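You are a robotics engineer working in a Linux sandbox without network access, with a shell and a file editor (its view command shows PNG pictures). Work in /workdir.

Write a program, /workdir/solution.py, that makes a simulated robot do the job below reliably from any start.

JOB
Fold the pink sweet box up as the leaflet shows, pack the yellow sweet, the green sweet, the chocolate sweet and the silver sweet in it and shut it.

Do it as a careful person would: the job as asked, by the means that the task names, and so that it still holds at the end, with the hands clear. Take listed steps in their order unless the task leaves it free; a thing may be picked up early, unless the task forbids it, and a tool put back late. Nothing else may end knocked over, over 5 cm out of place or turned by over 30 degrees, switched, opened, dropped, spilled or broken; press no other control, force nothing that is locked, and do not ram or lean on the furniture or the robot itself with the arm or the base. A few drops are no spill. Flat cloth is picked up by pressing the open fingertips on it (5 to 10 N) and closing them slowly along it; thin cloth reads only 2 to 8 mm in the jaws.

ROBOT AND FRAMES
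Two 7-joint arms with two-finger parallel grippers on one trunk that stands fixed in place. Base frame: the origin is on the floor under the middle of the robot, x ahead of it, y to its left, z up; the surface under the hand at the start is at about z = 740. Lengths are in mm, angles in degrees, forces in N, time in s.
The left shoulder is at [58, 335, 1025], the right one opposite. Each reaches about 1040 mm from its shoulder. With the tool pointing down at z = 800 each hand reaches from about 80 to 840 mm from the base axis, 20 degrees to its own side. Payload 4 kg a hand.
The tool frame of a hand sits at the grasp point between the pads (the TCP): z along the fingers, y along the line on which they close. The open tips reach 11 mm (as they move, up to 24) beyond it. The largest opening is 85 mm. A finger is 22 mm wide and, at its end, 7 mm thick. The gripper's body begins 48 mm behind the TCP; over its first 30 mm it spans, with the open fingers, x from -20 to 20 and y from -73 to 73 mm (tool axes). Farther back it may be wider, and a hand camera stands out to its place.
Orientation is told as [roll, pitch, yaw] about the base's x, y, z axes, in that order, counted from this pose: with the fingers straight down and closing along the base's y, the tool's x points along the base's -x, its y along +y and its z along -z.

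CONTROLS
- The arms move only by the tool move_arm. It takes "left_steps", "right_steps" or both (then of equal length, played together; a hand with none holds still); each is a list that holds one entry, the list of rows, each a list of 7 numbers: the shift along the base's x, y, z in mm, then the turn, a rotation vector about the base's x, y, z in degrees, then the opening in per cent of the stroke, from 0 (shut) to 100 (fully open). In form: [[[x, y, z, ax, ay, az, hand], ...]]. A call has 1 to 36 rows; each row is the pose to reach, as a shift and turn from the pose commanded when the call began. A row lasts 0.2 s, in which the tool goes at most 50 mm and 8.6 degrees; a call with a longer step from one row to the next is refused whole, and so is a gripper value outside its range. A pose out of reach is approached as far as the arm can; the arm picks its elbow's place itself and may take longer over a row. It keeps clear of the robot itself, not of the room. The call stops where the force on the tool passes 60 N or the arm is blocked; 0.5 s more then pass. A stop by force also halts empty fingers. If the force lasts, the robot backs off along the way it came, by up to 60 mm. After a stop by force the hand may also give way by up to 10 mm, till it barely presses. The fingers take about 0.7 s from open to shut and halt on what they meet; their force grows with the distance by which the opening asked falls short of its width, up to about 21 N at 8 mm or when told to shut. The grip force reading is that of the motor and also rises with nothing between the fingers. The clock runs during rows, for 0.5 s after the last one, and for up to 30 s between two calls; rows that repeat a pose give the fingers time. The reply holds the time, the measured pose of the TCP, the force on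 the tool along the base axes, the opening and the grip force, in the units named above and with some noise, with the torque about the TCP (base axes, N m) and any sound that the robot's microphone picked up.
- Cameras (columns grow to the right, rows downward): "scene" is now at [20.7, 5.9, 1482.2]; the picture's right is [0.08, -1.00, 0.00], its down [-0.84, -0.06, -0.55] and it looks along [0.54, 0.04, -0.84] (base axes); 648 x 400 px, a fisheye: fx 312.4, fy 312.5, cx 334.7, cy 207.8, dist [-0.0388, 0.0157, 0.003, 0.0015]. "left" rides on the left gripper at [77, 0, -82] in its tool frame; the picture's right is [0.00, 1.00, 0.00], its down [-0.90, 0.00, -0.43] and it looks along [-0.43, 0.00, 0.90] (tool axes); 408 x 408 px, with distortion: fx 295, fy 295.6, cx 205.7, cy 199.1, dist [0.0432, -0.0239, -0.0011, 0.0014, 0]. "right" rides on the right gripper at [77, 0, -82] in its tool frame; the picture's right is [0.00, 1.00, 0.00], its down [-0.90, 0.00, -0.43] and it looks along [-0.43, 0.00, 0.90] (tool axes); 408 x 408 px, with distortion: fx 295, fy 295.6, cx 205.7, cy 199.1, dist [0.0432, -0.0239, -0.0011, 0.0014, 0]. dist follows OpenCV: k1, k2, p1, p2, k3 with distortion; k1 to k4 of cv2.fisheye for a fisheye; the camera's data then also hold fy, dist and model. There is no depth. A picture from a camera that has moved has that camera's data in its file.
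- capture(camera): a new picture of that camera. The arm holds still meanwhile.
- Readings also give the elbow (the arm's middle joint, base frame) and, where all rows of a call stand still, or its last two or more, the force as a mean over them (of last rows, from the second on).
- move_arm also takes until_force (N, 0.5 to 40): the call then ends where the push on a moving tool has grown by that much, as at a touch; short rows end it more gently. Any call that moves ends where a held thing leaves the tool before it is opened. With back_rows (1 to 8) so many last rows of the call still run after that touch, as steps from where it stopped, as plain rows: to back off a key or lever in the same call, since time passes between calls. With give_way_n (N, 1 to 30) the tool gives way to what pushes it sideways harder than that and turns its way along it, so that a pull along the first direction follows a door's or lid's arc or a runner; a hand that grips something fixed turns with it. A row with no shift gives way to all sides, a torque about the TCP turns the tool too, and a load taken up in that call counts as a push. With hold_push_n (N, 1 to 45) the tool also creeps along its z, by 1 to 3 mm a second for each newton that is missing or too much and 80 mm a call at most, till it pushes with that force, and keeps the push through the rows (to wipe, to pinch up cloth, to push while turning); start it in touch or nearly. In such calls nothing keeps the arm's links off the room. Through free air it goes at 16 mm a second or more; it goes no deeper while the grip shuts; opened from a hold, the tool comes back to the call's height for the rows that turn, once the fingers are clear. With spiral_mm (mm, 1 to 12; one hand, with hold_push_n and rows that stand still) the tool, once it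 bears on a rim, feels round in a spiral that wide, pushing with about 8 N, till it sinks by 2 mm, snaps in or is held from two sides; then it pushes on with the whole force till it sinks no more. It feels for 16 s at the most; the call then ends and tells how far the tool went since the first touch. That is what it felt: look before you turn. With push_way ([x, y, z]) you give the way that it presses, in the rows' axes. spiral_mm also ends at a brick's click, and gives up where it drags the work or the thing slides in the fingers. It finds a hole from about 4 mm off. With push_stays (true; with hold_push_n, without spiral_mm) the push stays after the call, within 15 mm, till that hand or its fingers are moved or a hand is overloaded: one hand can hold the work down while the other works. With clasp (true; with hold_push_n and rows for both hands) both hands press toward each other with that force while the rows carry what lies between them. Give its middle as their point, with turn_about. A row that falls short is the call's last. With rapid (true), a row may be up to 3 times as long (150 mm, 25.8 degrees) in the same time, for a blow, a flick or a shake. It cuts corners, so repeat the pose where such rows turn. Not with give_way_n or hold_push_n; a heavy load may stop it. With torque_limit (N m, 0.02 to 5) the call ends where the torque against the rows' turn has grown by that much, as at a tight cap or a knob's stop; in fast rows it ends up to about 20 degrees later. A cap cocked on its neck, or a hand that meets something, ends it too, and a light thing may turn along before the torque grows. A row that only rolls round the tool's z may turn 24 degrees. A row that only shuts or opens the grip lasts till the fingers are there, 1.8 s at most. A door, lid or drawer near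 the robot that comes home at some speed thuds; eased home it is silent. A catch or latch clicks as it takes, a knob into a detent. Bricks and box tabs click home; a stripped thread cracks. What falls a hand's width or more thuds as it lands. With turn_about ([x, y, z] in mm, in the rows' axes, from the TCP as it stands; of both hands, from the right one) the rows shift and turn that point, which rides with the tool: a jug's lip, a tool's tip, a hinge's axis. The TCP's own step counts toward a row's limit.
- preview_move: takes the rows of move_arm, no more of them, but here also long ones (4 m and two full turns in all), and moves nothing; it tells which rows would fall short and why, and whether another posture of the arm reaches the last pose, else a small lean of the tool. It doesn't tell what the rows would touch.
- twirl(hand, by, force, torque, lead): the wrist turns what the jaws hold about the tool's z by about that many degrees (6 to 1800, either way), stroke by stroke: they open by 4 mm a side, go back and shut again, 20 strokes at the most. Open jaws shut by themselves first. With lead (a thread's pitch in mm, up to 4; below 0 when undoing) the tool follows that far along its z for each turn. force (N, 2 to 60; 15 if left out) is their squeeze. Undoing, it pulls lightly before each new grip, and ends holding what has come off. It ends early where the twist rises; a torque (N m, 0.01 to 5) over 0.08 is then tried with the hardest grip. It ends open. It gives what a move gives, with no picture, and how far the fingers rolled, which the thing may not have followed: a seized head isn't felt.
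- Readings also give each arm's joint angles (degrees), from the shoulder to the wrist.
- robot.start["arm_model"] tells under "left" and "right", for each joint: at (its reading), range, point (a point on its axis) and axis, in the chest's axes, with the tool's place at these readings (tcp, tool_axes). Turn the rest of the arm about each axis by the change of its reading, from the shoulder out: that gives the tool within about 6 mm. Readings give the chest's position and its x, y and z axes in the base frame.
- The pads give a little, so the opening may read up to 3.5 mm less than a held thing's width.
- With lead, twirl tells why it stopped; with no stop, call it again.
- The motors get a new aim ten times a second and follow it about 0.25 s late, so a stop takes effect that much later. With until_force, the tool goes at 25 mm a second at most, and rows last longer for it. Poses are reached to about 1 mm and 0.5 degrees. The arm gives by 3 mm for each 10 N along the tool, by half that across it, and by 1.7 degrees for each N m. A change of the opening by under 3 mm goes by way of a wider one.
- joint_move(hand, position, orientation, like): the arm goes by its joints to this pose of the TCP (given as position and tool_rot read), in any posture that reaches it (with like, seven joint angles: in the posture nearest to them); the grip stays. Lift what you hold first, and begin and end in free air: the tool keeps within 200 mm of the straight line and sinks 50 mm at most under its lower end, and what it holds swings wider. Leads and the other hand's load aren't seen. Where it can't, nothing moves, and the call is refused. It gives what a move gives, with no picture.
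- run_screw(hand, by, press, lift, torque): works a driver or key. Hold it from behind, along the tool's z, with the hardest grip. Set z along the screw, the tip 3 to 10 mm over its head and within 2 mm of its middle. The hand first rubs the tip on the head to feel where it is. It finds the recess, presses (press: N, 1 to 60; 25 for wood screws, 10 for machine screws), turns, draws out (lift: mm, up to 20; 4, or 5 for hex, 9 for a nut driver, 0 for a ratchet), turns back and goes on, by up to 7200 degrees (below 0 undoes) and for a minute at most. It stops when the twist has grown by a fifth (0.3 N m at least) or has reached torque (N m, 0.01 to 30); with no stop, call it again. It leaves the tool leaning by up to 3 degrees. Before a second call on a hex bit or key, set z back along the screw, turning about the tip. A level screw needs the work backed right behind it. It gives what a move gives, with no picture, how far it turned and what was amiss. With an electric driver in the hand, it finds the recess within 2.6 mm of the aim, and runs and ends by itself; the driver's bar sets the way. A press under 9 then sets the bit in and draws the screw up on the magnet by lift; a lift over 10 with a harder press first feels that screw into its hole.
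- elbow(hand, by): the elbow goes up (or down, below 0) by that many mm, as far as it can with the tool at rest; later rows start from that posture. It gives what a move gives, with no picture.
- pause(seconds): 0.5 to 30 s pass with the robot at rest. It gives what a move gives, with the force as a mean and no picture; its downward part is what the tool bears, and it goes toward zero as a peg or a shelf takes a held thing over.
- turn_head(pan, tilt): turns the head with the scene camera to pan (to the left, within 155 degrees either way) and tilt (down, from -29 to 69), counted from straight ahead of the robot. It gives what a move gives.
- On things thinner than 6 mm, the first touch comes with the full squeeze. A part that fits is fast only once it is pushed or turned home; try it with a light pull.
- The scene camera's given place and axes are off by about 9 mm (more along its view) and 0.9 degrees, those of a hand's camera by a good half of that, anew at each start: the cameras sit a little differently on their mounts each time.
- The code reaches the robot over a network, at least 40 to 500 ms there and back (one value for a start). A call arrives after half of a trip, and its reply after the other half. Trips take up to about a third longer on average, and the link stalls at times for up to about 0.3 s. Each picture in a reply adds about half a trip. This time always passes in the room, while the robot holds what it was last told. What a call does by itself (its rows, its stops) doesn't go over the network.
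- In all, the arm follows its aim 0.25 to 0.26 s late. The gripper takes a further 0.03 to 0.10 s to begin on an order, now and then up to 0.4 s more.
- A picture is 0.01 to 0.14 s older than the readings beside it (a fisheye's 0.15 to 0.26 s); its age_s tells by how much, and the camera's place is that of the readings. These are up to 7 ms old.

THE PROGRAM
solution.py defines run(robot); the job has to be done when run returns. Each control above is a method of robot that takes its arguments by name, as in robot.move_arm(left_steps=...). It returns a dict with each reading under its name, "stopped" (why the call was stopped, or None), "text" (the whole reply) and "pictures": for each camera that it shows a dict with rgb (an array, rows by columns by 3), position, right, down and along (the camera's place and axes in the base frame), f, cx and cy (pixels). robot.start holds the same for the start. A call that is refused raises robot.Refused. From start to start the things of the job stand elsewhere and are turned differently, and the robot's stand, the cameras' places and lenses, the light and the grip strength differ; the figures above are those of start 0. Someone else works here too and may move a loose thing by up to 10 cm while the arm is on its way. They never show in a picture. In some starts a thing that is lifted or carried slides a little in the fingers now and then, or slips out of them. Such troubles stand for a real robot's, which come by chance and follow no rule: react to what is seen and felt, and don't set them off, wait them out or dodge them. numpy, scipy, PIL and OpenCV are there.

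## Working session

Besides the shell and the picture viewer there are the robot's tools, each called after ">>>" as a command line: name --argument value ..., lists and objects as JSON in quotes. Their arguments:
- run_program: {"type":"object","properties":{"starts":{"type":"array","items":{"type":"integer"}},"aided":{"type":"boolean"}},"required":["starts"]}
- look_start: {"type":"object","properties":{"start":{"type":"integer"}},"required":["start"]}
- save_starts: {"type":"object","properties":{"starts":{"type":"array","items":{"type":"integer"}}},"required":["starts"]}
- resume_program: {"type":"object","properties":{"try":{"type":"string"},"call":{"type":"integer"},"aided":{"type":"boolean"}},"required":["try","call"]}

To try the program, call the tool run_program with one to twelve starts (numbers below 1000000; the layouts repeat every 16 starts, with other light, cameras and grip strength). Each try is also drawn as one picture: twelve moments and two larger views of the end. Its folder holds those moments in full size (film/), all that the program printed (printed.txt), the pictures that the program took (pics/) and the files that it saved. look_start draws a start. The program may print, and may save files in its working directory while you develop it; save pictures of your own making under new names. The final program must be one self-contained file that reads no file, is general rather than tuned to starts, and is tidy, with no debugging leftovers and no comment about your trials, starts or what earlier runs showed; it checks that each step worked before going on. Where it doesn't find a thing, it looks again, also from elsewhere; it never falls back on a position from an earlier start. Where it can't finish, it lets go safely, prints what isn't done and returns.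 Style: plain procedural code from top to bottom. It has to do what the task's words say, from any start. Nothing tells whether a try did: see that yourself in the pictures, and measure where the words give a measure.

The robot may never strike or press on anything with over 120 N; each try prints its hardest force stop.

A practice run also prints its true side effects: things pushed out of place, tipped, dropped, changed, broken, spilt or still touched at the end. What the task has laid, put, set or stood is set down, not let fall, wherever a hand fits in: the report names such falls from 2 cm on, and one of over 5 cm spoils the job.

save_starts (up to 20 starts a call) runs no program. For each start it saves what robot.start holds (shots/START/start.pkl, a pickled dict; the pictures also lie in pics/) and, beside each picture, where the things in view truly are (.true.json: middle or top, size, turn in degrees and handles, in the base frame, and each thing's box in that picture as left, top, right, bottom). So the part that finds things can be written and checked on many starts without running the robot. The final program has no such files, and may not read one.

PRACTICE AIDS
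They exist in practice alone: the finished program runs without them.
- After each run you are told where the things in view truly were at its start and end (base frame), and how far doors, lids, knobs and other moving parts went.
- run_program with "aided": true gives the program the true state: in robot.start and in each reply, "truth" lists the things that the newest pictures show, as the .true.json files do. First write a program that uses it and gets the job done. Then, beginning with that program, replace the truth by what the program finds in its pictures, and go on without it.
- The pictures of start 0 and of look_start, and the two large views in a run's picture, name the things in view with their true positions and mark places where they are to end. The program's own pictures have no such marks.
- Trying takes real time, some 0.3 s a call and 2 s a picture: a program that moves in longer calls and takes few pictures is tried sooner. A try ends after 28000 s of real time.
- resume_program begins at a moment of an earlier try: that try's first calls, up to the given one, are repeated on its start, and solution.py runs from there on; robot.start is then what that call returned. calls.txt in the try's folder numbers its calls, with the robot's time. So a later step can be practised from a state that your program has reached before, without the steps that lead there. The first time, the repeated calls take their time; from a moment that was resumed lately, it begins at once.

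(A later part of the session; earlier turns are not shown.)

>>> run_program --starts '[7]' --aided true

```text
start 7: the program ran to its end; ended at 24 s after 22 calls; force stops 0; side effects: none; picture: runs/002_start7/film.png
truly, at the start (base frame, mm): pink sweet box middle [405.0, -164.0, 741.0], turned -171.0 degrees; yellow sweet middle [500.0, 163.0, 753.0], turned 57.0 degrees; pink sweet box inside top [405.0, -166.0, 743.0], turned -171.0 degrees; green sweet middle [540.0, 225.0, 753.0], turned 57.0 degrees; chocolate sweet middle [438.0, 204.0, 753.0], turned 57.0 degrees; silver sweet middle [478.0, 266.0, 752.0], turned 57.0 degrees; pink sweet box front wall middle [390.0, -63.0, 741.0], turned to -0.0 degrees (shut 90.0, open 0.0); pink sweet box left front ear middle [505.0, -45.0, 741.0], turned to -0.0 degrees (shut 90.0, open 0.0); pink sweet box left side middle [521.0, -147.0, 741.0], turned to 0.0 degrees (shut 90.0, open 0.0); sweets tray middle [489.0, 214.0, 746.0], turned 57.0 degrees; pink sweet box wall top middle [385.0, -35.0, 741.0], turned to -0.0 degrees (shut 90.0, open 0.0); pink sweet box inner wall middle [381.0, -7.0, 741.0], turned to -0.0 degrees (shut 90.0, open 0.0); sweet box leaflet middle [676.0, -214.0, 873.0], turned -85.0 degrees; pink sweet box back wall middle [421.0, -265.0, 741.0], turned to -0.0 degrees (shut 90.0, open 0.0); pink sweet box left back ear middle [536.0, -247.0, 741.0], turned to 0.0 degrees (shut 90.0, open 0.0); pink sweet box right front ear middle [274.0, -81.0, 741.0], turned to -0.0 degrees (shut 90.0, open 0.0)
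truly, at the end (base frame, mm): pink sweet box middle [405.0, -164.0, 741.0], turned -171.0 degrees; yellow sweet middle [500.0, 163.0, 753.0], turned 57.0 degrees; pink sweet box inside top [405.0, -166.0, 743.0], turned -171.0 degrees; green sweet middle [540.0, 225.0, 753.0], turned 57.0 degrees; chocolate sweet middle [438.0, 204.0, 753.0], turned 57.0 degrees; silver sweet middle [478.0, 266.0, 752.0], turned 57.0 degrees; pink sweet box lid middle [435.0, -361.0, 741.0], turned to 0.0 degrees (shut 90.0, open 0.0); pink sweet box lid flap middle [449.0, -453.0, 741.0], turned to 0.0 degrees (shut 90.0, open 0.0); pink sweet box right lid wing middle [331.0, -381.0, 741.0], turned to 0.0 degrees (shut 90.0, open 0.0); pink sweet box left lid wing middle [541.0, -348.0, 741.0], turned to 0.0 degrees (shut 90.0, open 0.0); pink sweet box back wall middle [421.0, -265.0, 741.0], turned to -0.0 degrees (shut 90.0, open 0.0); pink sweet box right back ear middle [305.0, -283.0, 741.0], turned to 0.0 degrees (shut 90.0, open 0.0); pink sweet box left back ear middle [536.0, -247.0, 741.0], turned to 0.0 degrees (shut 90.0, open 0.0); sweet box leaflet middle [676.0, -214.0, 873.0], turned -85.0 degrees; pink sweet box right side middle [289.0, -182.0, 741.0], turned to 0.0 degrees (shut 90.0, open 0.0); sweets tray middle [489.0, 214.0, 746.0], turned 57.0 degrees
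truly, parts that move: pink sweet box front wall turns from 90 (shut) to 0 (open) degrees: -0 at the start, -0 to -0 on the way, -0 at the end; pink sweet box left front ear turns from 90 (shut) to 0 (open) degrees: -0 at the start, -0 to -0 on the way, -0 at the end; pink sweet box left side turns from 90 (shut) to 0 (open) degrees: 0 at the start, 0 to 0 on the way, 0 at the end; pink sweet box wall top turns from 90 (shut) to 0 (open) degrees: -0 at the start, -0 to -0 on the way, -0 at the end; pink sweet box inner wall turns from 90 (shut) to 0 (open) degrees: -0 at the start, -0 to -0 on the way, -0 at the end; pink sweet box back wall turns from 90 (shut) to 0 (open) degrees: -0 at the start, -0 to -0 on the way, -0 at the end; pink sweet box left back ear turns from 90 (shut) to 0 (open) degrees: 0 at the start, 0 to 0 on the way, 0 at the end; pink sweet box right front ear turns from 90 (shut) to 0 (open) degrees: -0 at the start, -0 to -0 on the way, -0 at the end
ime_s: 21.5
left_position: [476.4, 330.1, 1045.6]
left_tool_rot: [0.0, 0.0, 0.0]
left_wrist_force: [0.5, 0.8, -0.6]
left_moment: [0.02, 0.01, 0.0]
left_gripper_width: 85.5
left_gripper_force: 0.0
left_joint angles: [47.1, 25.5, 71.3, 90.2, -24.4, 81.9, -154.0]
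left_elbow: [196.4, 199.3, 1401.7]
right_position: [431.0, -300.9, 931.7]
right_tool_rot: [0.4, 19.9, 0.1]
right_wrist_force: [-0.4, -0.1, -0.8]
right_moment: [-0.02, 0.0, -0.05]
right_gripper_width: 85.5
right_gripper_force: 0.0
right_joint angles: [-21.3, 36.1, -39.5, 90.9, 16.5, 80.4, 158.1]
right_elbow: [282.5, -422.6, 1368.6]
right joints allow a turn about the tool's z of: [360.0, -60.0]
chest position: [-0.1, 0.1, 1024.9]
chest axes: [[1.0, 0.0, 0.0], [0.0, 1.0, 0.0], [0.0, 0.0, 1.0]]
head pan, tilt: [-12.2, 50.6]
['stopped', 'text', 'time_s', 'left_position', 'left_tool_rot', 'left_wrist_force', 'left_moment', 'left_gripper_width', 'left_gripper_force', 'left_joint angles', 'left_elbow', 'right_position', 'right_tool_rot', 'right_wrist_force', 'right_moment', 'right_gripper_width', 'right_gripper_force', 'right_joint angles', 'right_elbow', "right joints allow a turn about the tool's z of", 'chest position', 'chest axes', 'head pan, tilt', 'truth', 'pictures'] []
time_s: 23.3
left_position: [476.5, 329.9, 1045.6]
left_tool_rot: [0.0, 0.0, 0.0]
left_wrist_force: [0.3, -0.4, 0.1]
left_moment: [0.02, 0.02, -0.04]
left_gripper_width: 85.5
left_gripper_force: 0.1
left_joint angles: [47.2, 25.5, 71.3, 90.2, -24.4, 81.9, -154.1]
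left_elbow: [196.4, 199.3, 1401.7]
right_position: [431.8, -401.3, 929.1]
right_tool_rot: [0.2, 19.9, 0.0]
right_wrist_force: [0.6, -0.1, 0.1]
right_moment: [0.0, -0.02, 0.03]
right_gripper_width: 85.5
right_gripper_force: 0.0
right_joint angles: [-32.1, 36.5, -38.1, 90.0, 20.2, 81.5, 169.2]
right_elbow: [265.7, -469.4, 1366.3]
right joints allow a turn about the tool's z of: [360.0, -50.0]
chest position: [0.0, 0.1, 1024.9]
chest axes: [[1.0, -0.0001, 0.0], [0.0001, 1.0, 0.0], [0.0, 0.0, 1.0]]
head pan, tilt: [-12.2, 50.6]
['stopped', 'text', 'time_s', 'left_position', 'left_tool_rot', 'left_wrist_force', 'left_moment', 'left_gripper_width', 'left_gripper_force', 'left_joint angles', 'left_elbow', 'right_position', 'right_tool_rot', 'right_wrist_force', 'right_moment', 'right_gripper_width', 'right_gripper_force', 'right_joint angles', 'right_elbow', "right joints allow a turn about the tool's z of", 'chest position', 'chest axes', 'head pan, tilt', 'truth', 'pictures'] []
```

```bash
cd /workdir; ls runs/002_start7 runs/002_start7/pics runs/002_start7/film; cat runs/002_start7/calls.txt; head -c 2500 runs/002_start7/printed.txt; python3 -c "
import cv2,glob,numpy as np
f=sorted(glob.glob('runs/002_start7/pics/*right.png'))
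print(f)
ims=[cv2.imread(x) for x in f]
ims=[i[::-1,::-1] for i in ims]
while len(ims)%4: ims.append(ims[0]*0)
cv2.imwrite('tmp/a.png',np.vstack([np.hstack(ims[i:i+4]) for i in range(0,len(ims),4)]))
"
```

```text
runs/002_start7:
calls.txt
film
film.png
pics
printed.txt
solution.py

runs/002_start7/film:
00_0s.png
01_0s.png
02_7s.png
03_7s.png
04_13s.png
05_13s.png
06_18s.png
07_18s.png
08_23s.png
09_23s.png
10_24s.png
11_24s.png

runs/002_start7/pics:
000_left.json
000_left.png
000_right.json
000_right.png
000_scene.json
000_scene.png
002_right.json
002_right.png
004_right.json
004_right.png
007_right.json
007_right.png
009_right.json
009_right.png
011_right.json
011_right.png
014_right.json
014_right.png
016_right.json
016_right.png
018_right.json
018_right.png
021_right.json
021_right.png
023_right.json
023_right.png
026_right.json
026_right.png
1 1.8 s move_arm
2 2.0 s capture
3 4.4 s move_arm
4 4.6 s capture
5 6.6 s move_arm
6 6.9 s capture
7 8.5 s move_arm
8 8.7 s capture
9 10.0 s move_arm
10 10.2 s capture
11 12.7 s move_arm
12 12.9 s capture
13 14.9 s move_arm
14 15.1 s capture
15 17.7 s move_arm
16 17.9 s capture
17 19.6 s move_arm
18 19.8 s capture
19 21.5 s move_arm
20 21.7 s capture
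21 23.3 s move_arm
22 23.5 s capture
['Refused', '_answer', '_n', 'start']
time_s: 1.8
left_position: [476.4, 330.1, 1045.6]
left_tool_rot: [0.0, 0.0, 0.0]
left_wrist_force: [0.3, 0.0, 0.4]
left_moment: [0.01, 0.0, 0.0]
left_gripper_width: 85.5
left_gripper_force: 0.0
left_joint angles: [47.1, 25.5, 71.3, 90.2, -24.4, 81.9, -154.0]
left_elbow: [196.4, 199.3, 1401.7]
right_position: [479.5, -223.1, 998.6]
right_tool_rot: [0.0, -35.7, 3.5]
right_wrist_force: [0.0, 0.3, -0.1]
right_moment: [0.06, 0.03, -0.01]
right_gripper_width: 85.5
right_gripper_force: 0.0
right_joint angles: [9.8, 2.0, -12.0, 126.5, 33.0, 20.4, 133.8]
right_elbow: [74.7, -333.7, 1444.7]
right joints allow a turn about the tool's z of: [310.0, -40.0]
chest position: [0.0, 0.0, 1024.9]
chest axes: [[1.0, 0.0, 0.0], [0.0, 1.0, 0.0001], [0.0, -0.0001, 1.0]]
head pan, tilt: [-12.2, 50.6]
['stopped', 'text', 'time_s', 'left_position', 'left_tool_rot', 'left_wrist_force', 'left_moment', 'left_gripper_width', 'left_gripper_force', 'left_joint angles', 'left_elbow', 'right_position', 'right_tool_rot', 'right_wrist_force', 'right_moment', 'right_gripper_width', 'right_gripper_force', 'right_joint angles', 'right_elbow', "right joints allow a turn about the tool's z of", 'chest position', 'chest axes', 'head pan, tilt', 'truth', 'pictures'] []
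taken
time_s: 4.4
left_position: [476.5, 330.1, 1045.5]
left_tool_rot: [0.0, 0.0, 0.0]
left_wrist_force: [-0.3, 0.5, 0.7]
left_moment: [0.0, 0.02, 0.01]
left_gripper_width: 85.5
left_gripper_force: 0.0
left_joint angles: [47.2, 25.5, 71.3, 90.2, -24.4, 81.9, -154.0]
left_elbow: [196.4, 199.3, 1401.7]
right_position: [579.8, -96.3, 986.6]
right_tool_rot: [0.1, -34.4, 3.2]
right_wrist_force: [-1.3, 0.0, -0.3]
right_moment: [0.0, -0.01, 0.0]
right_gripper_width: 85.5
right_gripper_force: 0.0
right_joint angles: [25.2, 21.5, -10.2, 102.7, 40.9, 31.9, 118.9]
right_elbow: [200.7, -267.7, 1415.4]
right joints allow a turn about the tool's z of: [360.0, -70.0]
chest position: [0.0, 0.1, 1024.9]
chest axes: [[1.0, 0.0, 0.0], [0.0, 1.0, 0.0], [0.0, 0.0, 1.0]]
head pan, tilt: [-12.2, 50.6]
['stopped', 'text', 'time_s', 'left_position', 'left_tool_rot', 'left_wrist_force', 'left_moment', 'left_gripper_width', 'left_gripper_force', 'left_joint angles', 'left_elbow', 'right_position', 'right_tool_rot', 'right_wrist_force', 'right_moment', 'right_gripper_width', 'right_gripper_force', 'right_joint angles', 'right_elbow', "right joints allow a turn about the tool's z of", 'chest position', 'chest axes', 'head pa['runs/002_start7/pics/000_right.png', 'runs/002_start7/pics/002_right.png', 'runs/002_start7/pics/004_right.png', 'runs/002_start7/pics/007_right.png', 'runs/002_start7/pics/009_right.png', 'runs/002_start7/pics/011_right.png', 'runs/002_start7/pics/014_right.png', 'runs/002_start7/pics/016_right.png', 'runs/002_start7/pics/018_right.png', 'runs/002_start7/pics/021_right.png', 'runs/002_start7/pics/023_right.png', 'runs/002_start7/pics/026_right.png']
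```

View /workdir/tmp/a.png

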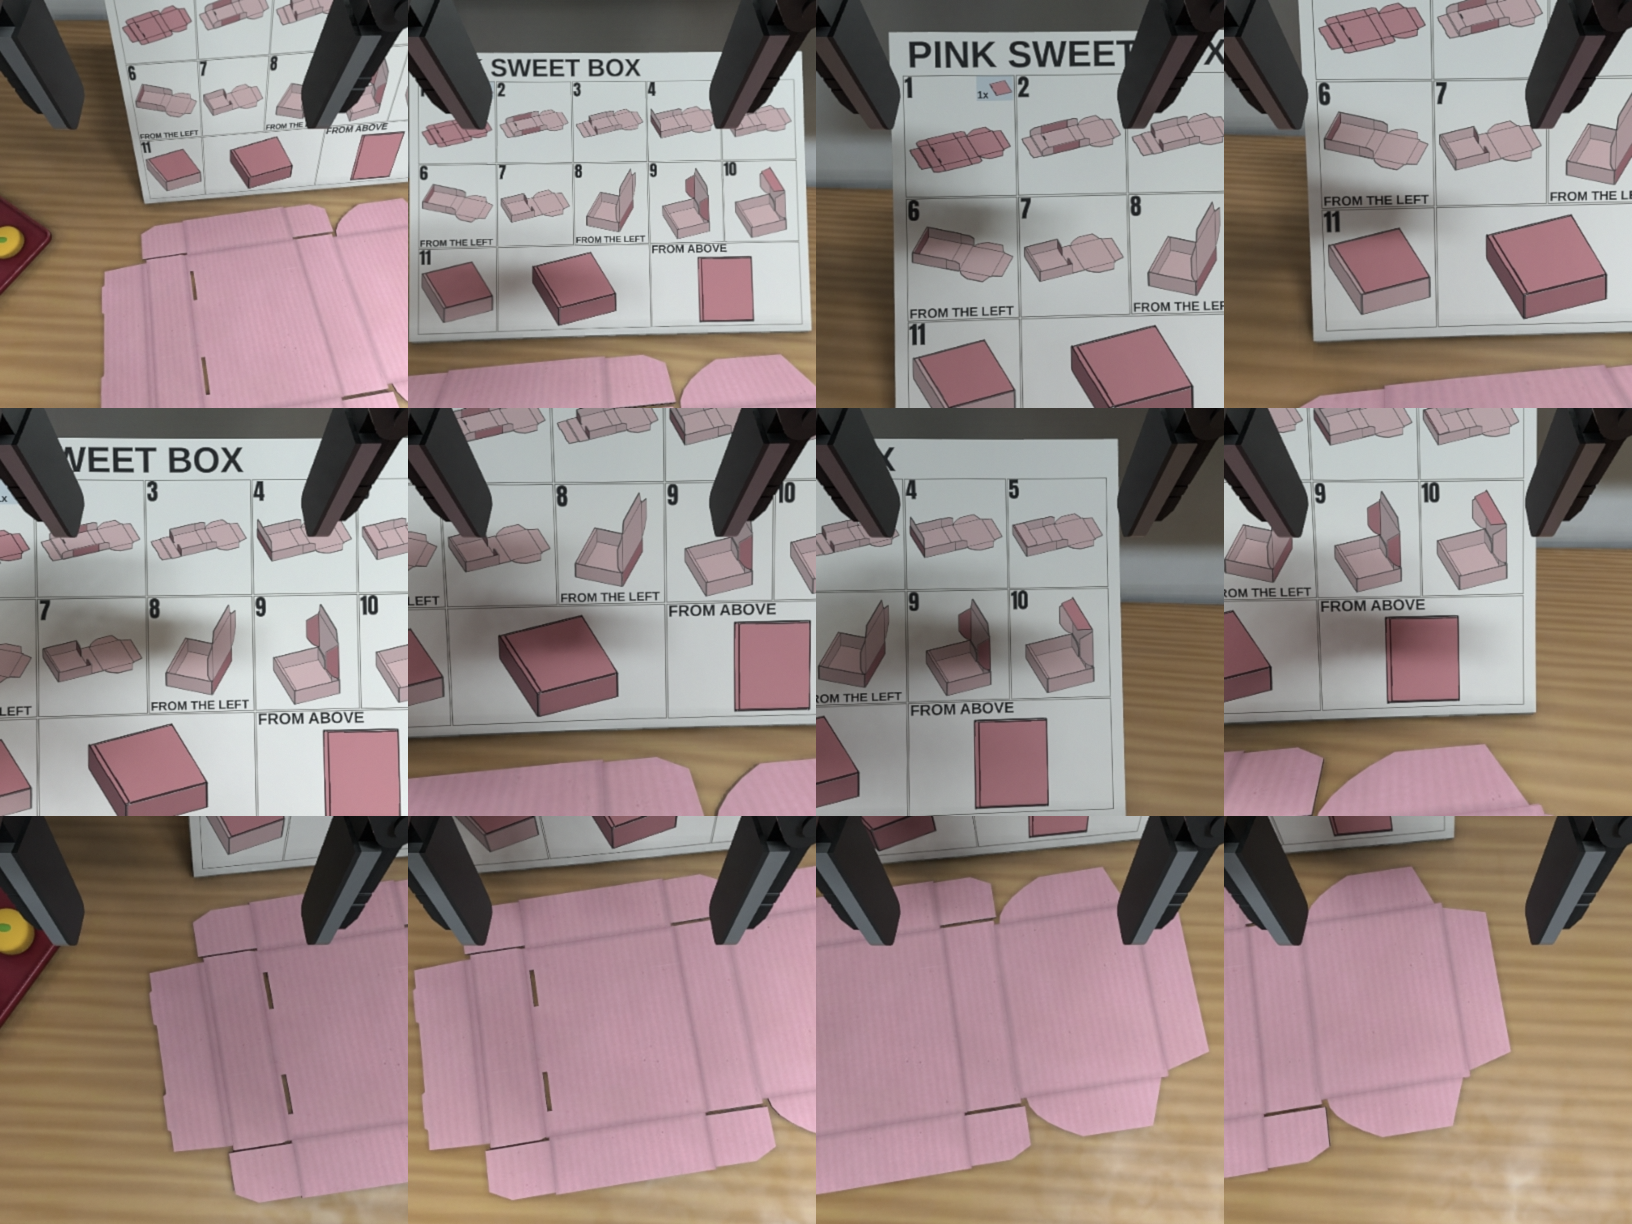

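```bash
cd /workdir; cat runs/002_start7/pics/018_right.json; echo; python3 -c "
import cv2,numpy as np
g=lambda n:cv2.imread(f'runs/002_start7/pics/{n}_right.png')[::-1,::-1]
a=cv2.resize(g('007')[70:330,80:408],None,fx=2.4,fy=2.4,interpolation=cv2.INTER_CUBIC)
b=cv2.resize(g('016')[70:330,0:328],None,fx=2.4,fy=2.4,interpolation=cv2.INTER_CUBIC)
c=cv2.resize(g('011')[70:330,30:358],None,fx=2.4,fy=2.4,interpolation=cv2.INTER_CUBIC)
d=cv2.resize(g('009')[70:330,80:408],None,fx=2.4,fy=2.4,interpolation=cv2.INTER_CUBIC)
cv2.imwrite('tmp/a.png',np.vstack([np.hstack([a,b]),np.hstack([c,d])]))
"
python3 - <<'E'
import json,glob,numpy as np,collections
acc=collections.defaultdict(list)
for s in range(16):
    th={}
    for c in ['scene','left','right']:
        for t in json.load(open(f'/workdir/shots/{s}/pics/000_{c}.true.json'))['things']: th[t['name']]=t
    b=th['pink sweet box']; y=np.radians(b['yaw']+180); R=np.array([[np.cos(y),-np.sin(y),0],[np.sin(y),np.cos(y),0],[0,0,1]])
    c=np.array(b['centre']); c[2]=740
    for n,t in th.items():
        if n.startswith('pink sweet box '):
            for k in('centre','pivot','top'):
                if k in t: acc[n[15:],k].append(R.T@(np.array(t[k])-c))
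            if 'handles' in t: acc[n[15:],'handle'].append(R.T@(np.array(t['handles'][0])-c))
            if 'axis' in t: acc[n[15:],'axis'].append(R.T@(np.array(t['axis'])))
for k in sorted(acc): print(k,len(acc[k]),np.round(np.mean(acc[k],0),1),np.round(np.std(acc[k],0),1))
E
```

```text
{"position": [389.2, -20.3, 1032.6], "right": [0.0012, 1.0, 0.0013], "down": [0.9953, -0.0013, 0.0962], "along": [0.0962, 0.0012, -0.9953], "f": 295.0, "cx": 205.7, "cy": 199.1, "fy": 295.6, "dist": [0.0432, -0.0239, -0.0011, 0.0014, 0], "model": "radial", "age_s": 0.049}
('back wall', 'axis') 16 [-1.  0.  0.] [0. 0. 0.]
('back wall', 'centre') 16 [ 1.000e-01 -1.023e+02  1.000e+00] [0.6 0.4 0. ]
('back wall', 'pivot') 16 [ -0.  -76.7   1. ] [0.4 0.5 0. ]
('front wall', 'axis') 15 [ 1. -0.  0.] [0. 0. 0.]
('front wall', 'centre') 15 [  0.2 102.2   1. ] [0.7 0.4 0. ]
('front wall', 'pivot') 15 [ 0.2 76.4  1. ] [0.5 0.5 0. ]
('inner wall', 'axis') 12 [ 1. -0.  0.] [0. 0. 0.]
('inner wall', 'centre') 12 [1.000e-01 1.595e+02 1.000e+00] [1.  0.4 0. ]
('inner wall', 'handle') 12 [  0.2 176.6   1. ] [1.2 0.5 0. ]
('inner wall', 'pivot') 12 [  0.2 134.4   1. ] [0.9 0.4 0. ]
('inside', 'top') 16 [ 0.1 -1.8  3. ] [0.4 0.4 0. ]
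('left back ear', 'axis') 12 [-1. -0.  0.] [0. 0. 0.]
('left back ear', 'centre') 12 [ 117.1 -101.9    1. ] [0.5 0.7 0. ]
('left back ear', 'handle') 12 [ 107.  -123.7    1. ] [0.8 0.5 0. ]
('left back ear', 'pivot') 12 [117.9 -73.2   1. ] [0.4 0.7 0. ]
('left front ear', 'axis') 12 [ 1. -0.  0.] [0. 0. 0.]
('left front ear', 'centre') 12 [117.2 102.4   1. ] [0.5 0.4 0. ]
('left front ear', 'handle') 12 [106.9 125.3   1. ] [0.7 0.6 0. ]
('left front ear', 'pivot') 12 [117.8  73.1   1. ] [0.5 0.6 0. ]
('left lid wing', 'axis') 4 [-0. -1.  0.] [0. 0. 0.]
('left lid wing', 'centre') 4 [ 106.4 -202.6    1. ] [0.7 0.5 0. ]
('left lid wing', 'handle') 4 [ 121.8 -214.6    1. ] [0.9 0.2 0. ]
('left lid wing', 'pivot') 4 [  86.7 -199.8    1. ] [0.7 0.2 0. ]
('left side', 'axis') 15 [-0. -1.  0.] [0. 0. 0.]
('left side', 'centre') 15 [117.3  -0.2   1. ] [0.4 0.6 0. ]
('left side', 'pivot') 15 [91.7 -0.1  1. ] [0.4 0.5 0. ]
('lid', 'axis') 6 [-1.  0.  0.] [0. 0. 0.]
('lid', 'centre') 6 [  -0.4 -199.4    1. ] [0.8 0.4 0. ]
('lid', 'pivot') 6 [  -0.2 -127.6    1. ] [0.3 0.3 0. ]
('lid flap', 'axis') 1 [-1.  0.  0.] [0. 0. 0.]
('lid flap', 'centre') 1 [  -0.6 -292.5    1. ] [0. 0. 0.]
('lid flap', 'handle') 1 [   0.  -305.7    1. ] [0. 0. 0.]
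('lid flap', 'pivot') 1 [  -0.4 -271.4    1. ] [0. 0. 0.]
('right back ear', 'axis') 9 [-1.  0.  0.] [0. 0. 0.]
('right back ear', 'centre') 9 [-117.3 -101.4    1. ] [0.3 0.6 0. ]
('right back ear', 'handle') 9 [-113.1 -123.4    1. ] [0.4 0.5 0. ]
('right back ear', 'pivot') 9 [-117.8  -72.7    1. ] [0.4 0.6 0. ]
('right front ear', 'axis') 9 [ 1. -0.  0.] [0. 0. 0.]
('right front ear', 'centre') 9 [-116.4  102.9    1. ] [0.5 0.8 0. ]
('right front ear', 'handle') 9 [-112.2  125.2    1. ] [0.7 0.6 0. ]
('right front ear', 'pivot') 9 [-117.3   73.5    1. ] [0.6 0.6 0. ]
('right lid wing', 'axis') 3 [0. 1. 0.] [0. 0. 0.]
('right lid wing', 'centre') 3 [-107.8 -202.     1. ] [0.1 0.3 0. ]
('right lid wing', 'handle') 3 [-123.3 -213.7    1. ] [0.2 0.3 0. ]
('right lid wing', 'pivot') 3 [ -88.2 -198.5    1. ] [0.3 0.2 0. ]
('right side', 'axis') 12 [0. 1. 0.] [0. 0. 0.]
('right side', 'centre') 12 [-1.17e+02  1.00e-01  1.00e+00] [0.2 0.7 0. ]
('right side', 'pivot') 12 [-91.3   0.    1. ] [0.4 0.7 0. ]
('wall top', 'axis') 14 [ 1. -0.  0.] [0. 0. 0.]
('wall top', 'centre') 14 [  0.2 131.1   1. ] [0.8 0.4 0. ]
('wall top', 'pivot') 14 [1.000e-01 1.276e+02 1.000e+00] [0.9 0.4 0. ]
```

View /workdir/tmp/a.png

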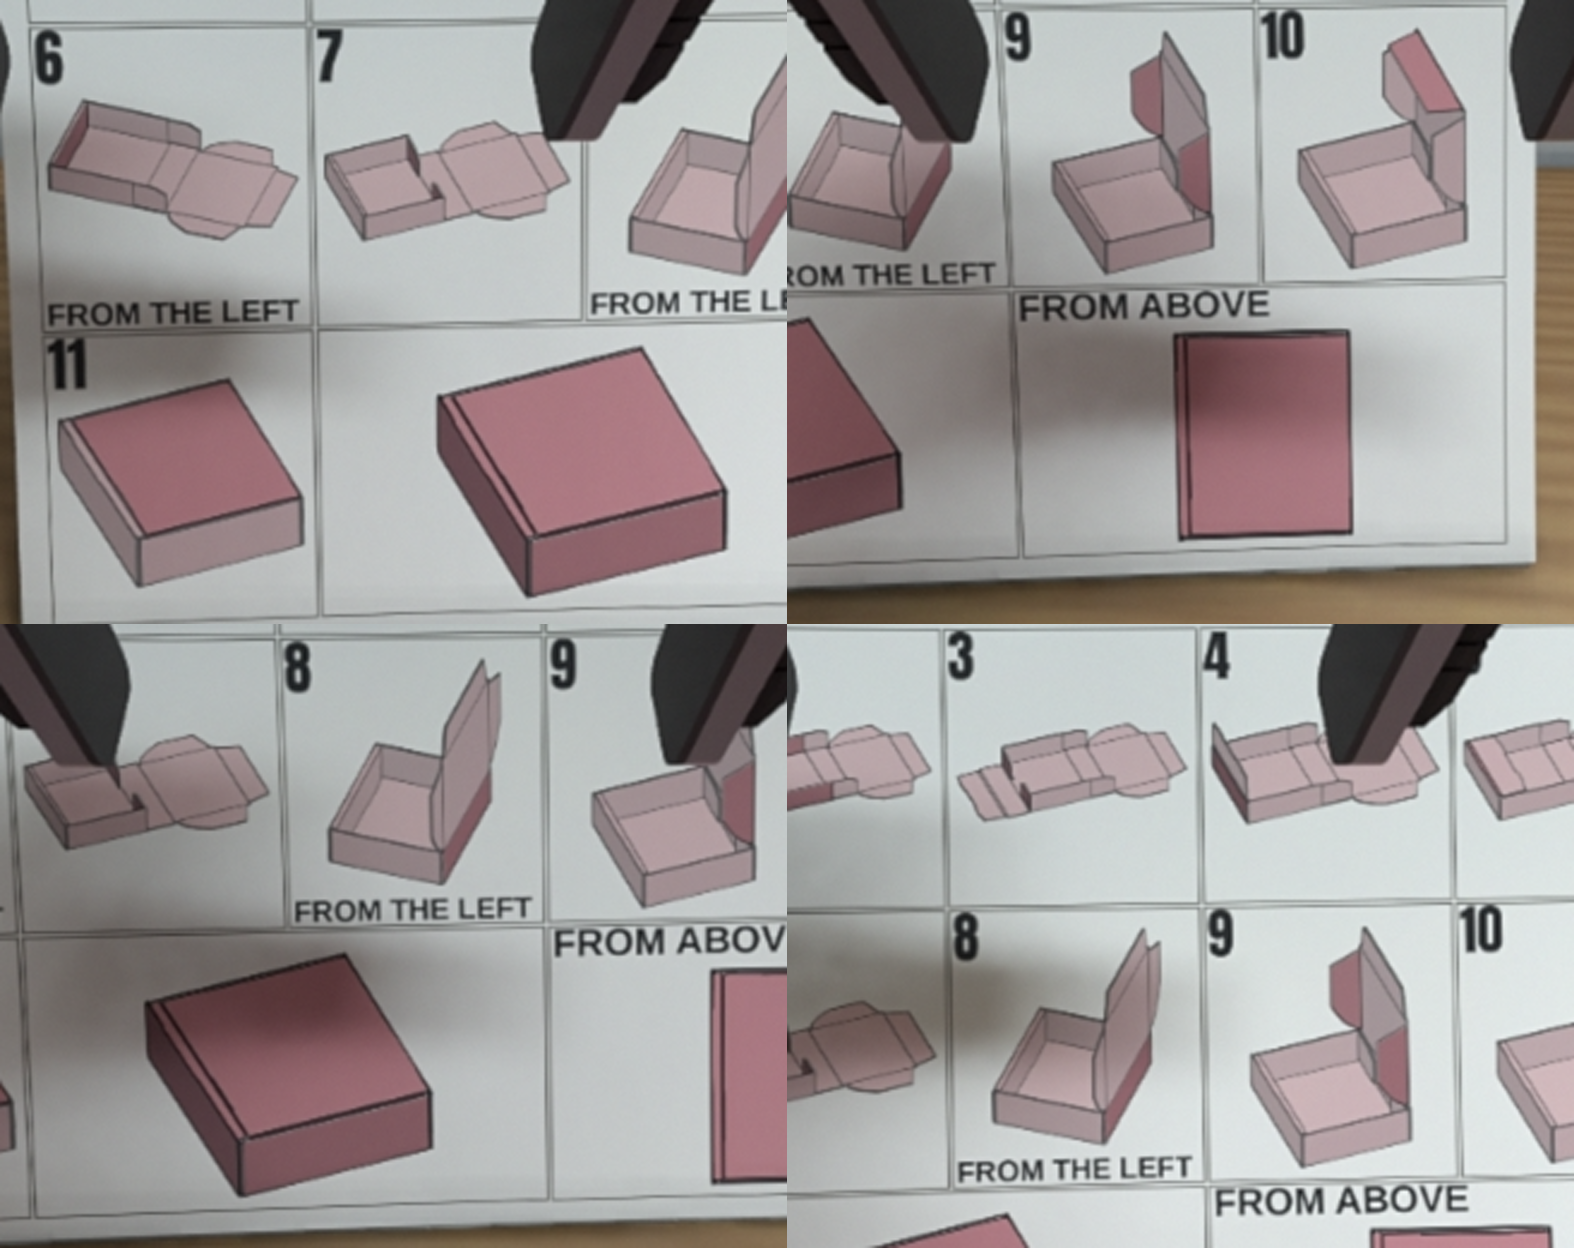

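```bash
cd /workdir; cat > tmp/viz.py <<'E'
import json,cv2,numpy as np
def load(path):
    c=json.load(open(path[:-4]+'.json')); c={k:(np.array(v,float) if isinstance(v,list) else v) for k,v in c.items()}
    c['rgb']=cv2.imread(path)[:,:,::-1].copy(); return c
def project(c,P):
    d=np.asarray(P,float)-c['position']; x,y,z=d@c['right'],d@c['down'],d@c['along']; k=c['dist']
    if c['model']=='fisheye':
        r=np.hypot(x,y)+1e-9; t=np.arctan2(r,z); td=t*(1+k[0]*t**2+k[1]*t**4+k[2]*t**6+k[3]*t**8); a,b=x/r*td,y/r*td
    else:
        z=np.maximum(z,1e-3); x,y=x/z,y/z; r2=np.minimum(x*x+y*y,1.5); s=1+k[0]*r2+k[1]*r2**2+k[4]*r2**3
        a=x*s+2*k[2]*x*y+k[3]*(r2+2*x*x); b=y*s+k[2]*(r2+2*y*y)+2*k[3]*x*y
    return np.stack([c['f']*a+c['cx'],c['fy']*b+c['cy']],-1)
E
python3 - <<'E'
import sys; sys.path.insert(0,'/workdir/tmp')
from viz import *
y=np.radians(8.8); S=3
us=np.arange(170,-170,-1/S); vs=np.arange(210,-330,-1/S)
V,U=np.meshgrid(vs,us)
P=np.stack([405+U*np.cos(y)-V*np.sin(y),-164+U*np.sin(y)+V*np.cos(y),U*0+742],-1)
out=np.zeros(U.shape+(3,),np.uint8)
for n,lo,hi in(('018',60,210),('021',-80,60),('023',-200,-80),('026',-330,-200)):
    c=load(f'/workdir/runs/002_start7/pics/{n}_right.png'); q=project(c,P).astype(np.float32)
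    im=cv2.remap(c['rgb'],q[...,0],q[...,1],cv2.INTER_CUBIC)
    m=(V>=lo)&(V<=hi); out[m]=im[m]
for u in range(-150,151,50): cv2.line(out,(0,int((170-u)*S)),(out.shape[1],int((170-u)*S)),(0,0,255),1); cv2.putText(out,str(u),(0,int((170-u)*S)),0,.6,(255,255,255),1)
for v in range(-300,201,50): cv2.line(out,(int((210-v)*S),0),(int((210-v)*S),out.shape[0]),(0,0,255),1); cv2.putText(out,str(v),(int((210-v)*S),15),0,.6,(255,255,255),1)
cv2.imwrite('/workdir/tmp/a.png',out[:,:,::-1])
E
python3 -c "
import cv2
print(cv2.imread('/workdir/runs/002_start7/film.png').shape, cv2.imread('/workdir/runs/002_start7/film/04_13s.png').shape)"
```

```text
(1000, 1280, 3) (400, 640, 3)
```

View /workdir/tmp/a.png

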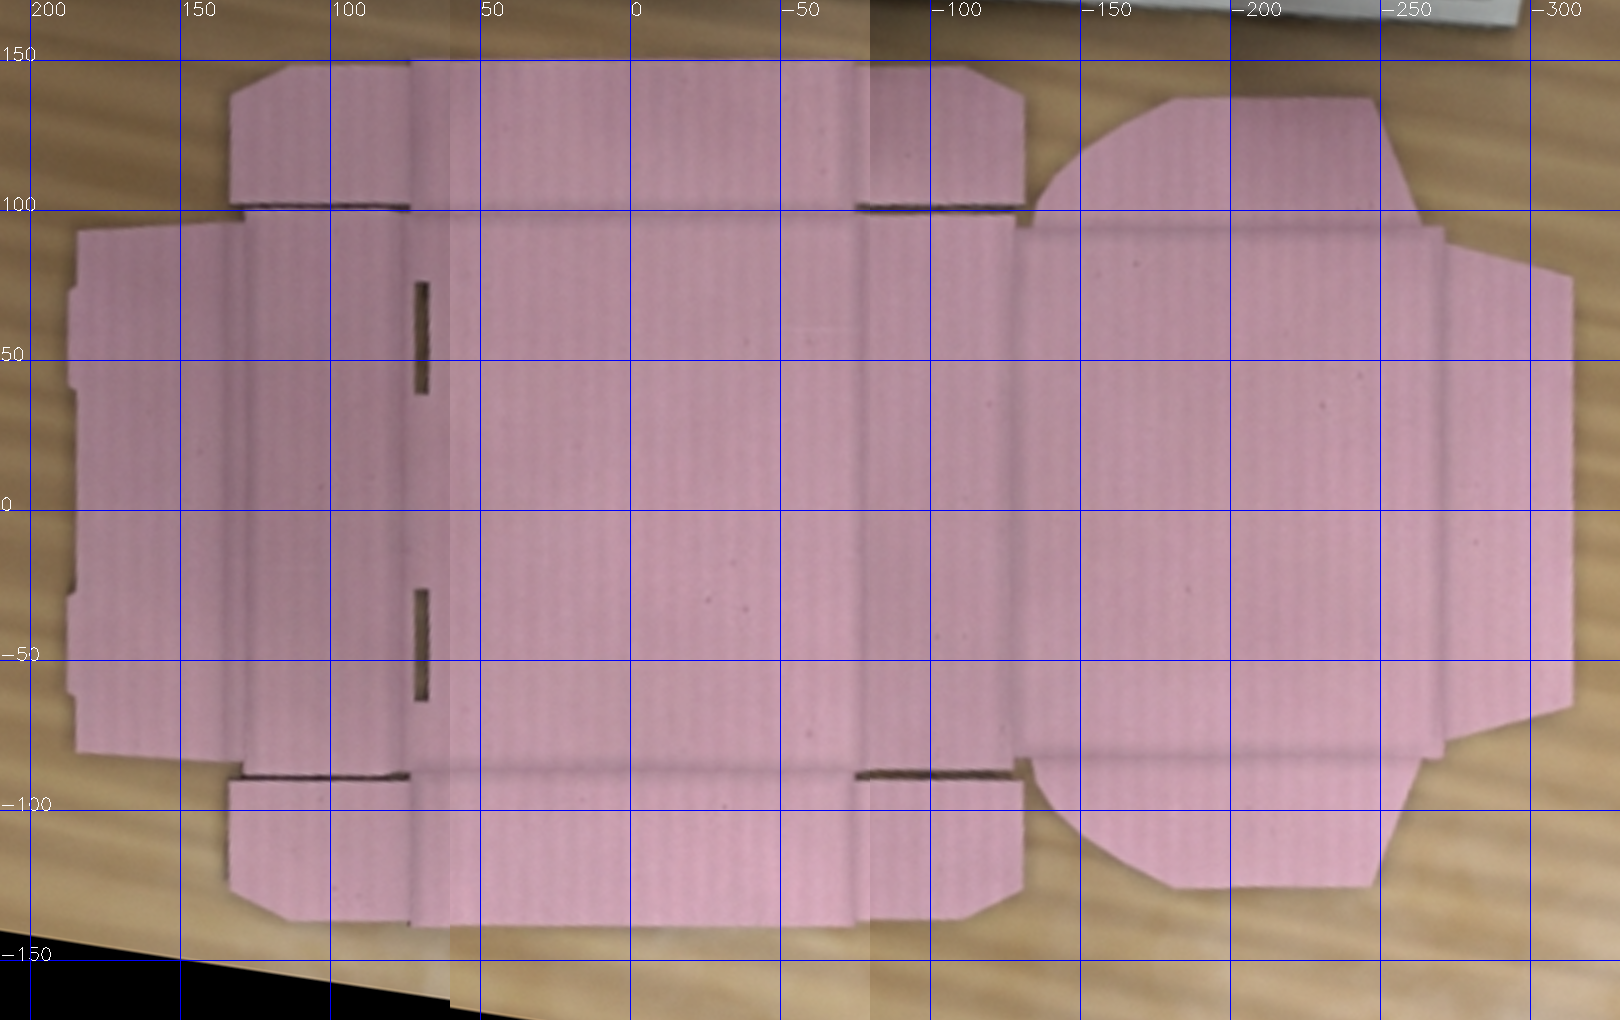

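View /workdir/runs/002_start7/film.png

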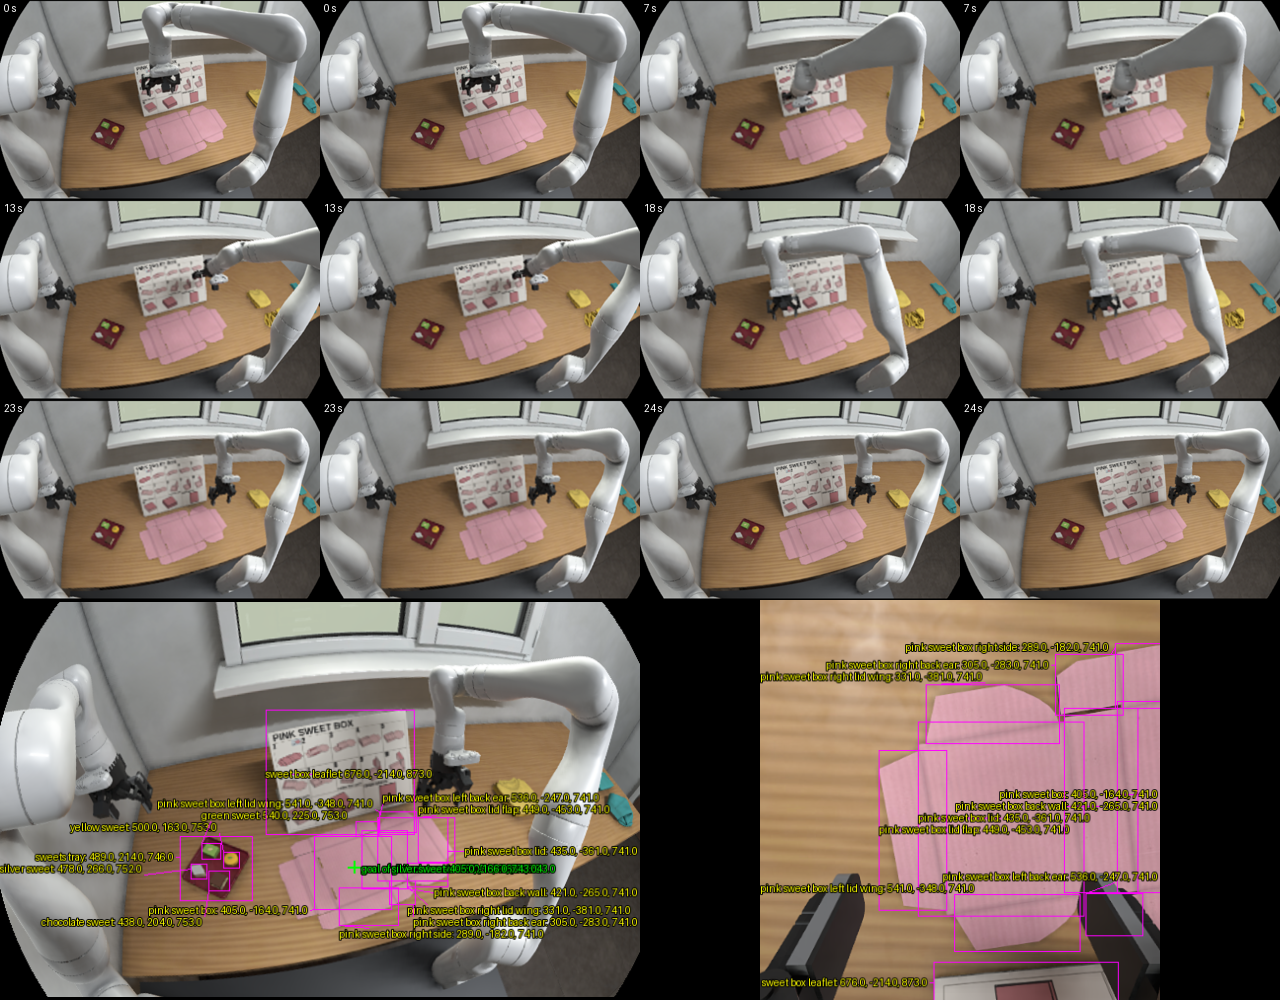

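```bash
cd /workdir
mkdir -p dev; cat > dev/lib0.py <<'E'
import numpy as np, cv2
from scipy.spatial.transform import Rotation as Rot
R0=np.diag([-1.,1,-1]); HANDS=('left','right'); TABLE=740.
S={}
def rpy(r,p,y): return Rot.from_euler('xyz',[r,p,y],degrees=True).as_matrix()@R0
def to_rpy(R): return [float(a) for a in Rot.from_matrix(R@R0).as_euler('xyz',degrees=True)]
def rv(v): return Rot.from_rotvec(np.array(v,float),degrees=True).as_matrix()
def note(r):
    S['r']=r
    if 'truth' in r:
        t=r['truth']; t=t['things'] if isinstance(t,dict) else t
        S['seen']=[x['name'] for x in t]
        for x in t: S['T'][x['name']]=x
    return r
def meas(h): r=S['r']; return np.array(r[h+'_position'],float),rpy(*r[h+'_tool_rot'])
def sync(h): S[h][0],S[h][1]=meas(h)
def init(robot):
    S['robot']=robot; S['T']={}; note(robot.start)
    for h in HANDS: S[h]=[*meas(h),min(100,robot.start[h+'_gripper_width']/.85)]
def setbox(x,y,yaw): S['o']=np.array([x,y,TABLE]); S['B']=rv([0,0,yaw])
def truebox():
    b=S['T']['pink sweet box']; setbox(b['centre'][0],b['centre'][1],b['yaw']+180)
def tiplen(g): return 24.-13*(g/100.)**2
def pose(u,v,z,cam,lu=0,lv=0,g=0):
    """tip middle at (u,v,z) box frame; cam = direction of the camera (deg from +u); body leans lu toward +u, lv toward +v"""
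    R=S['B']@rv([-lv,lu,0])@rpy(0,0,cam+180)
    return [S['o']+S['B']@np.array([u,v,z],float)-R[:,2]*tiplen(g),R,g]
def tip(h):
    p,R=meas(h); return S['B'].T@(p+R[:,2]*tiplen(S[h][2])-S['o'])
def force(h): return S['B'].T@np.array(S['r'][h+'_wrist_force'])
def go(left=None,right=None,step=45,hold=0,**kw):
    W={h:w for h,w in(('left',left),('right',right)) if w is not None}
    W={h:([w] if isinstance(w[0],np.ndarray) else w) for h,w in W.items()}
    n=max(len(w) for w in W.values()); seq={h:[] for h in W}; prev={h:list(S[h]) for h in W}
    for i in range(n):
        nx={h:W[h][min(i,len(W[h])-1)] for h in W}
        d={h:Rot.from_matrix(nx[h][1]@prev[h][1].T).as_rotvec(degrees=True) for h in W}
        k=int(max(max(1,np.ceil(np.linalg.norm(nx[h][0]-prev[h][0])/step),np.ceil(np.linalg.norm(d[h])/8)) for h in W))
        for h in W:
            for j in range(1,k+1): seq[h].append([prev[h][0]+(nx[h][0]-prev[h][0])*j/k,rv(d[h]*j/k)@prev[h][1],nx[h][2]])
        prev=nx
    for h in W: seq[h]+=[seq[h][-1]]*hold
    N=len(seq[h]); i=0
    while i<N:
        m=min(20,N-i) if any(Rot.from_matrix(q[1]@S[h][1].T).magnitude()>2.9 for h in W for q in seq[h][i:i+36]) else min(36,N-i)
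        a={h+'_steps':[[[float(x) for x in(*(q[0]-S[h][0]),*Rot.from_matrix(q[1]@S[h][1].T).as_rotvec(degrees=True),q[2])] for q in seq[h][i:i+m]]] for h in W}
        r=note(S['robot'].move_arm(**a,**kw)); i+=m
        for h in W: S[h]=list(seq[h][i-1])
        extra=[l for l in r['text'].split('\n') if not l.startswith(('time_s','left_','right_','chest','head','left joints','right joints'))]
        if extra: print('   !',extra)
        if r['stopped']:
            print('   stopped:',r['stopped'])
            for h in W: sync(h)
            break
    return r
def jm(h,q,like=None):
    r=note(S['robot'].joint_move(hand=h,position=[float(x) for x in q[0]],orientation=to_rpy(q[1]),**({'like':like} if like else {})))
    S[h][0],S[h][1]=q[0],q[1]; print('jm',h,r[h+'_joint angles'],r['stopped'])
def snap(*cams):
    for c in cams or('scene',): r=note(S['robot'].capture(camera=c))
    return r
def angles():
    return ' '.join(f"{''.join(w[0] for w in n[15:].split())}={t['now']:.0f}" for n,t in S['T'].items() if 'now' in t and n in S['seen'] and abs(t['now'])>.4)
def show(tag,*hs):
    b=S['T'].get('pink sweet box')
    print(tag,' | '.join(f"{h[0]} tip {np.round(tip(h),1)} F {np.round(force(h),1)}" for h in hs),'|',angles(),'| box',b and (b['centre'],b['yaw'],b['tilt']))
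E
cat > dev/e1.py <<'E'
def run(robot):
    init(robot); truebox()
    robot.turn_head(pan=-12,tilt=50)
    jm('left',pose(50,250,250,90),like=[-30,30,-20,90,10,70,-90])
    go(right=pose(-165,0,100,180),left=pose(50,40,100,90,10,20))
    go(left=pose(50,40,15,90,10,20),right=pose(-162,0,15,180))
    snap('right','left','scene')
    go(left=pose(50,40,-5,90,10,20),until_force=8,step=3); show('hold','left')
    go(right=pose(-162,0,-5,180),until_force=2,step=2); show('table','right')
    z0=tip('right')[2]
    go(right=pose(-162,0,z0,180),hold=2); show('table','right','left')
    for u in (-158,-156,-154,-153,-152,-151):
        go(right=pose(u,0,z0,180),hold=2); show('u%d'%u,'right','left')
    for a in (3,6,10,20,30,45,60,75,90):
        t=np.radians(a)
        go(right=pose(-91.5-11-48.5*np.cos(t),0,z0+min(51*np.sin(t),35),180),hold=2); show('a%d'%a,'right','left')
        if a in(10,45,90): snap('right','scene')
    go(right=pose(-170,0,35,180),hold=2); show('rel','right','left')
    note(robot.pause(seconds=5)); show('rel','right','left')
    for u in (-90,-80,-70):
        go(right=pose(u,0,35,180),hold=2,step=10); show('over','right','left')
        go(right=pose(-150,0,35,180),hold=2,step=20); show('rel','right','left')
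    snap('right','scene')
E
cat dev/lib0.py dev/e1.py > solution.py
```

```text
(no output)
```

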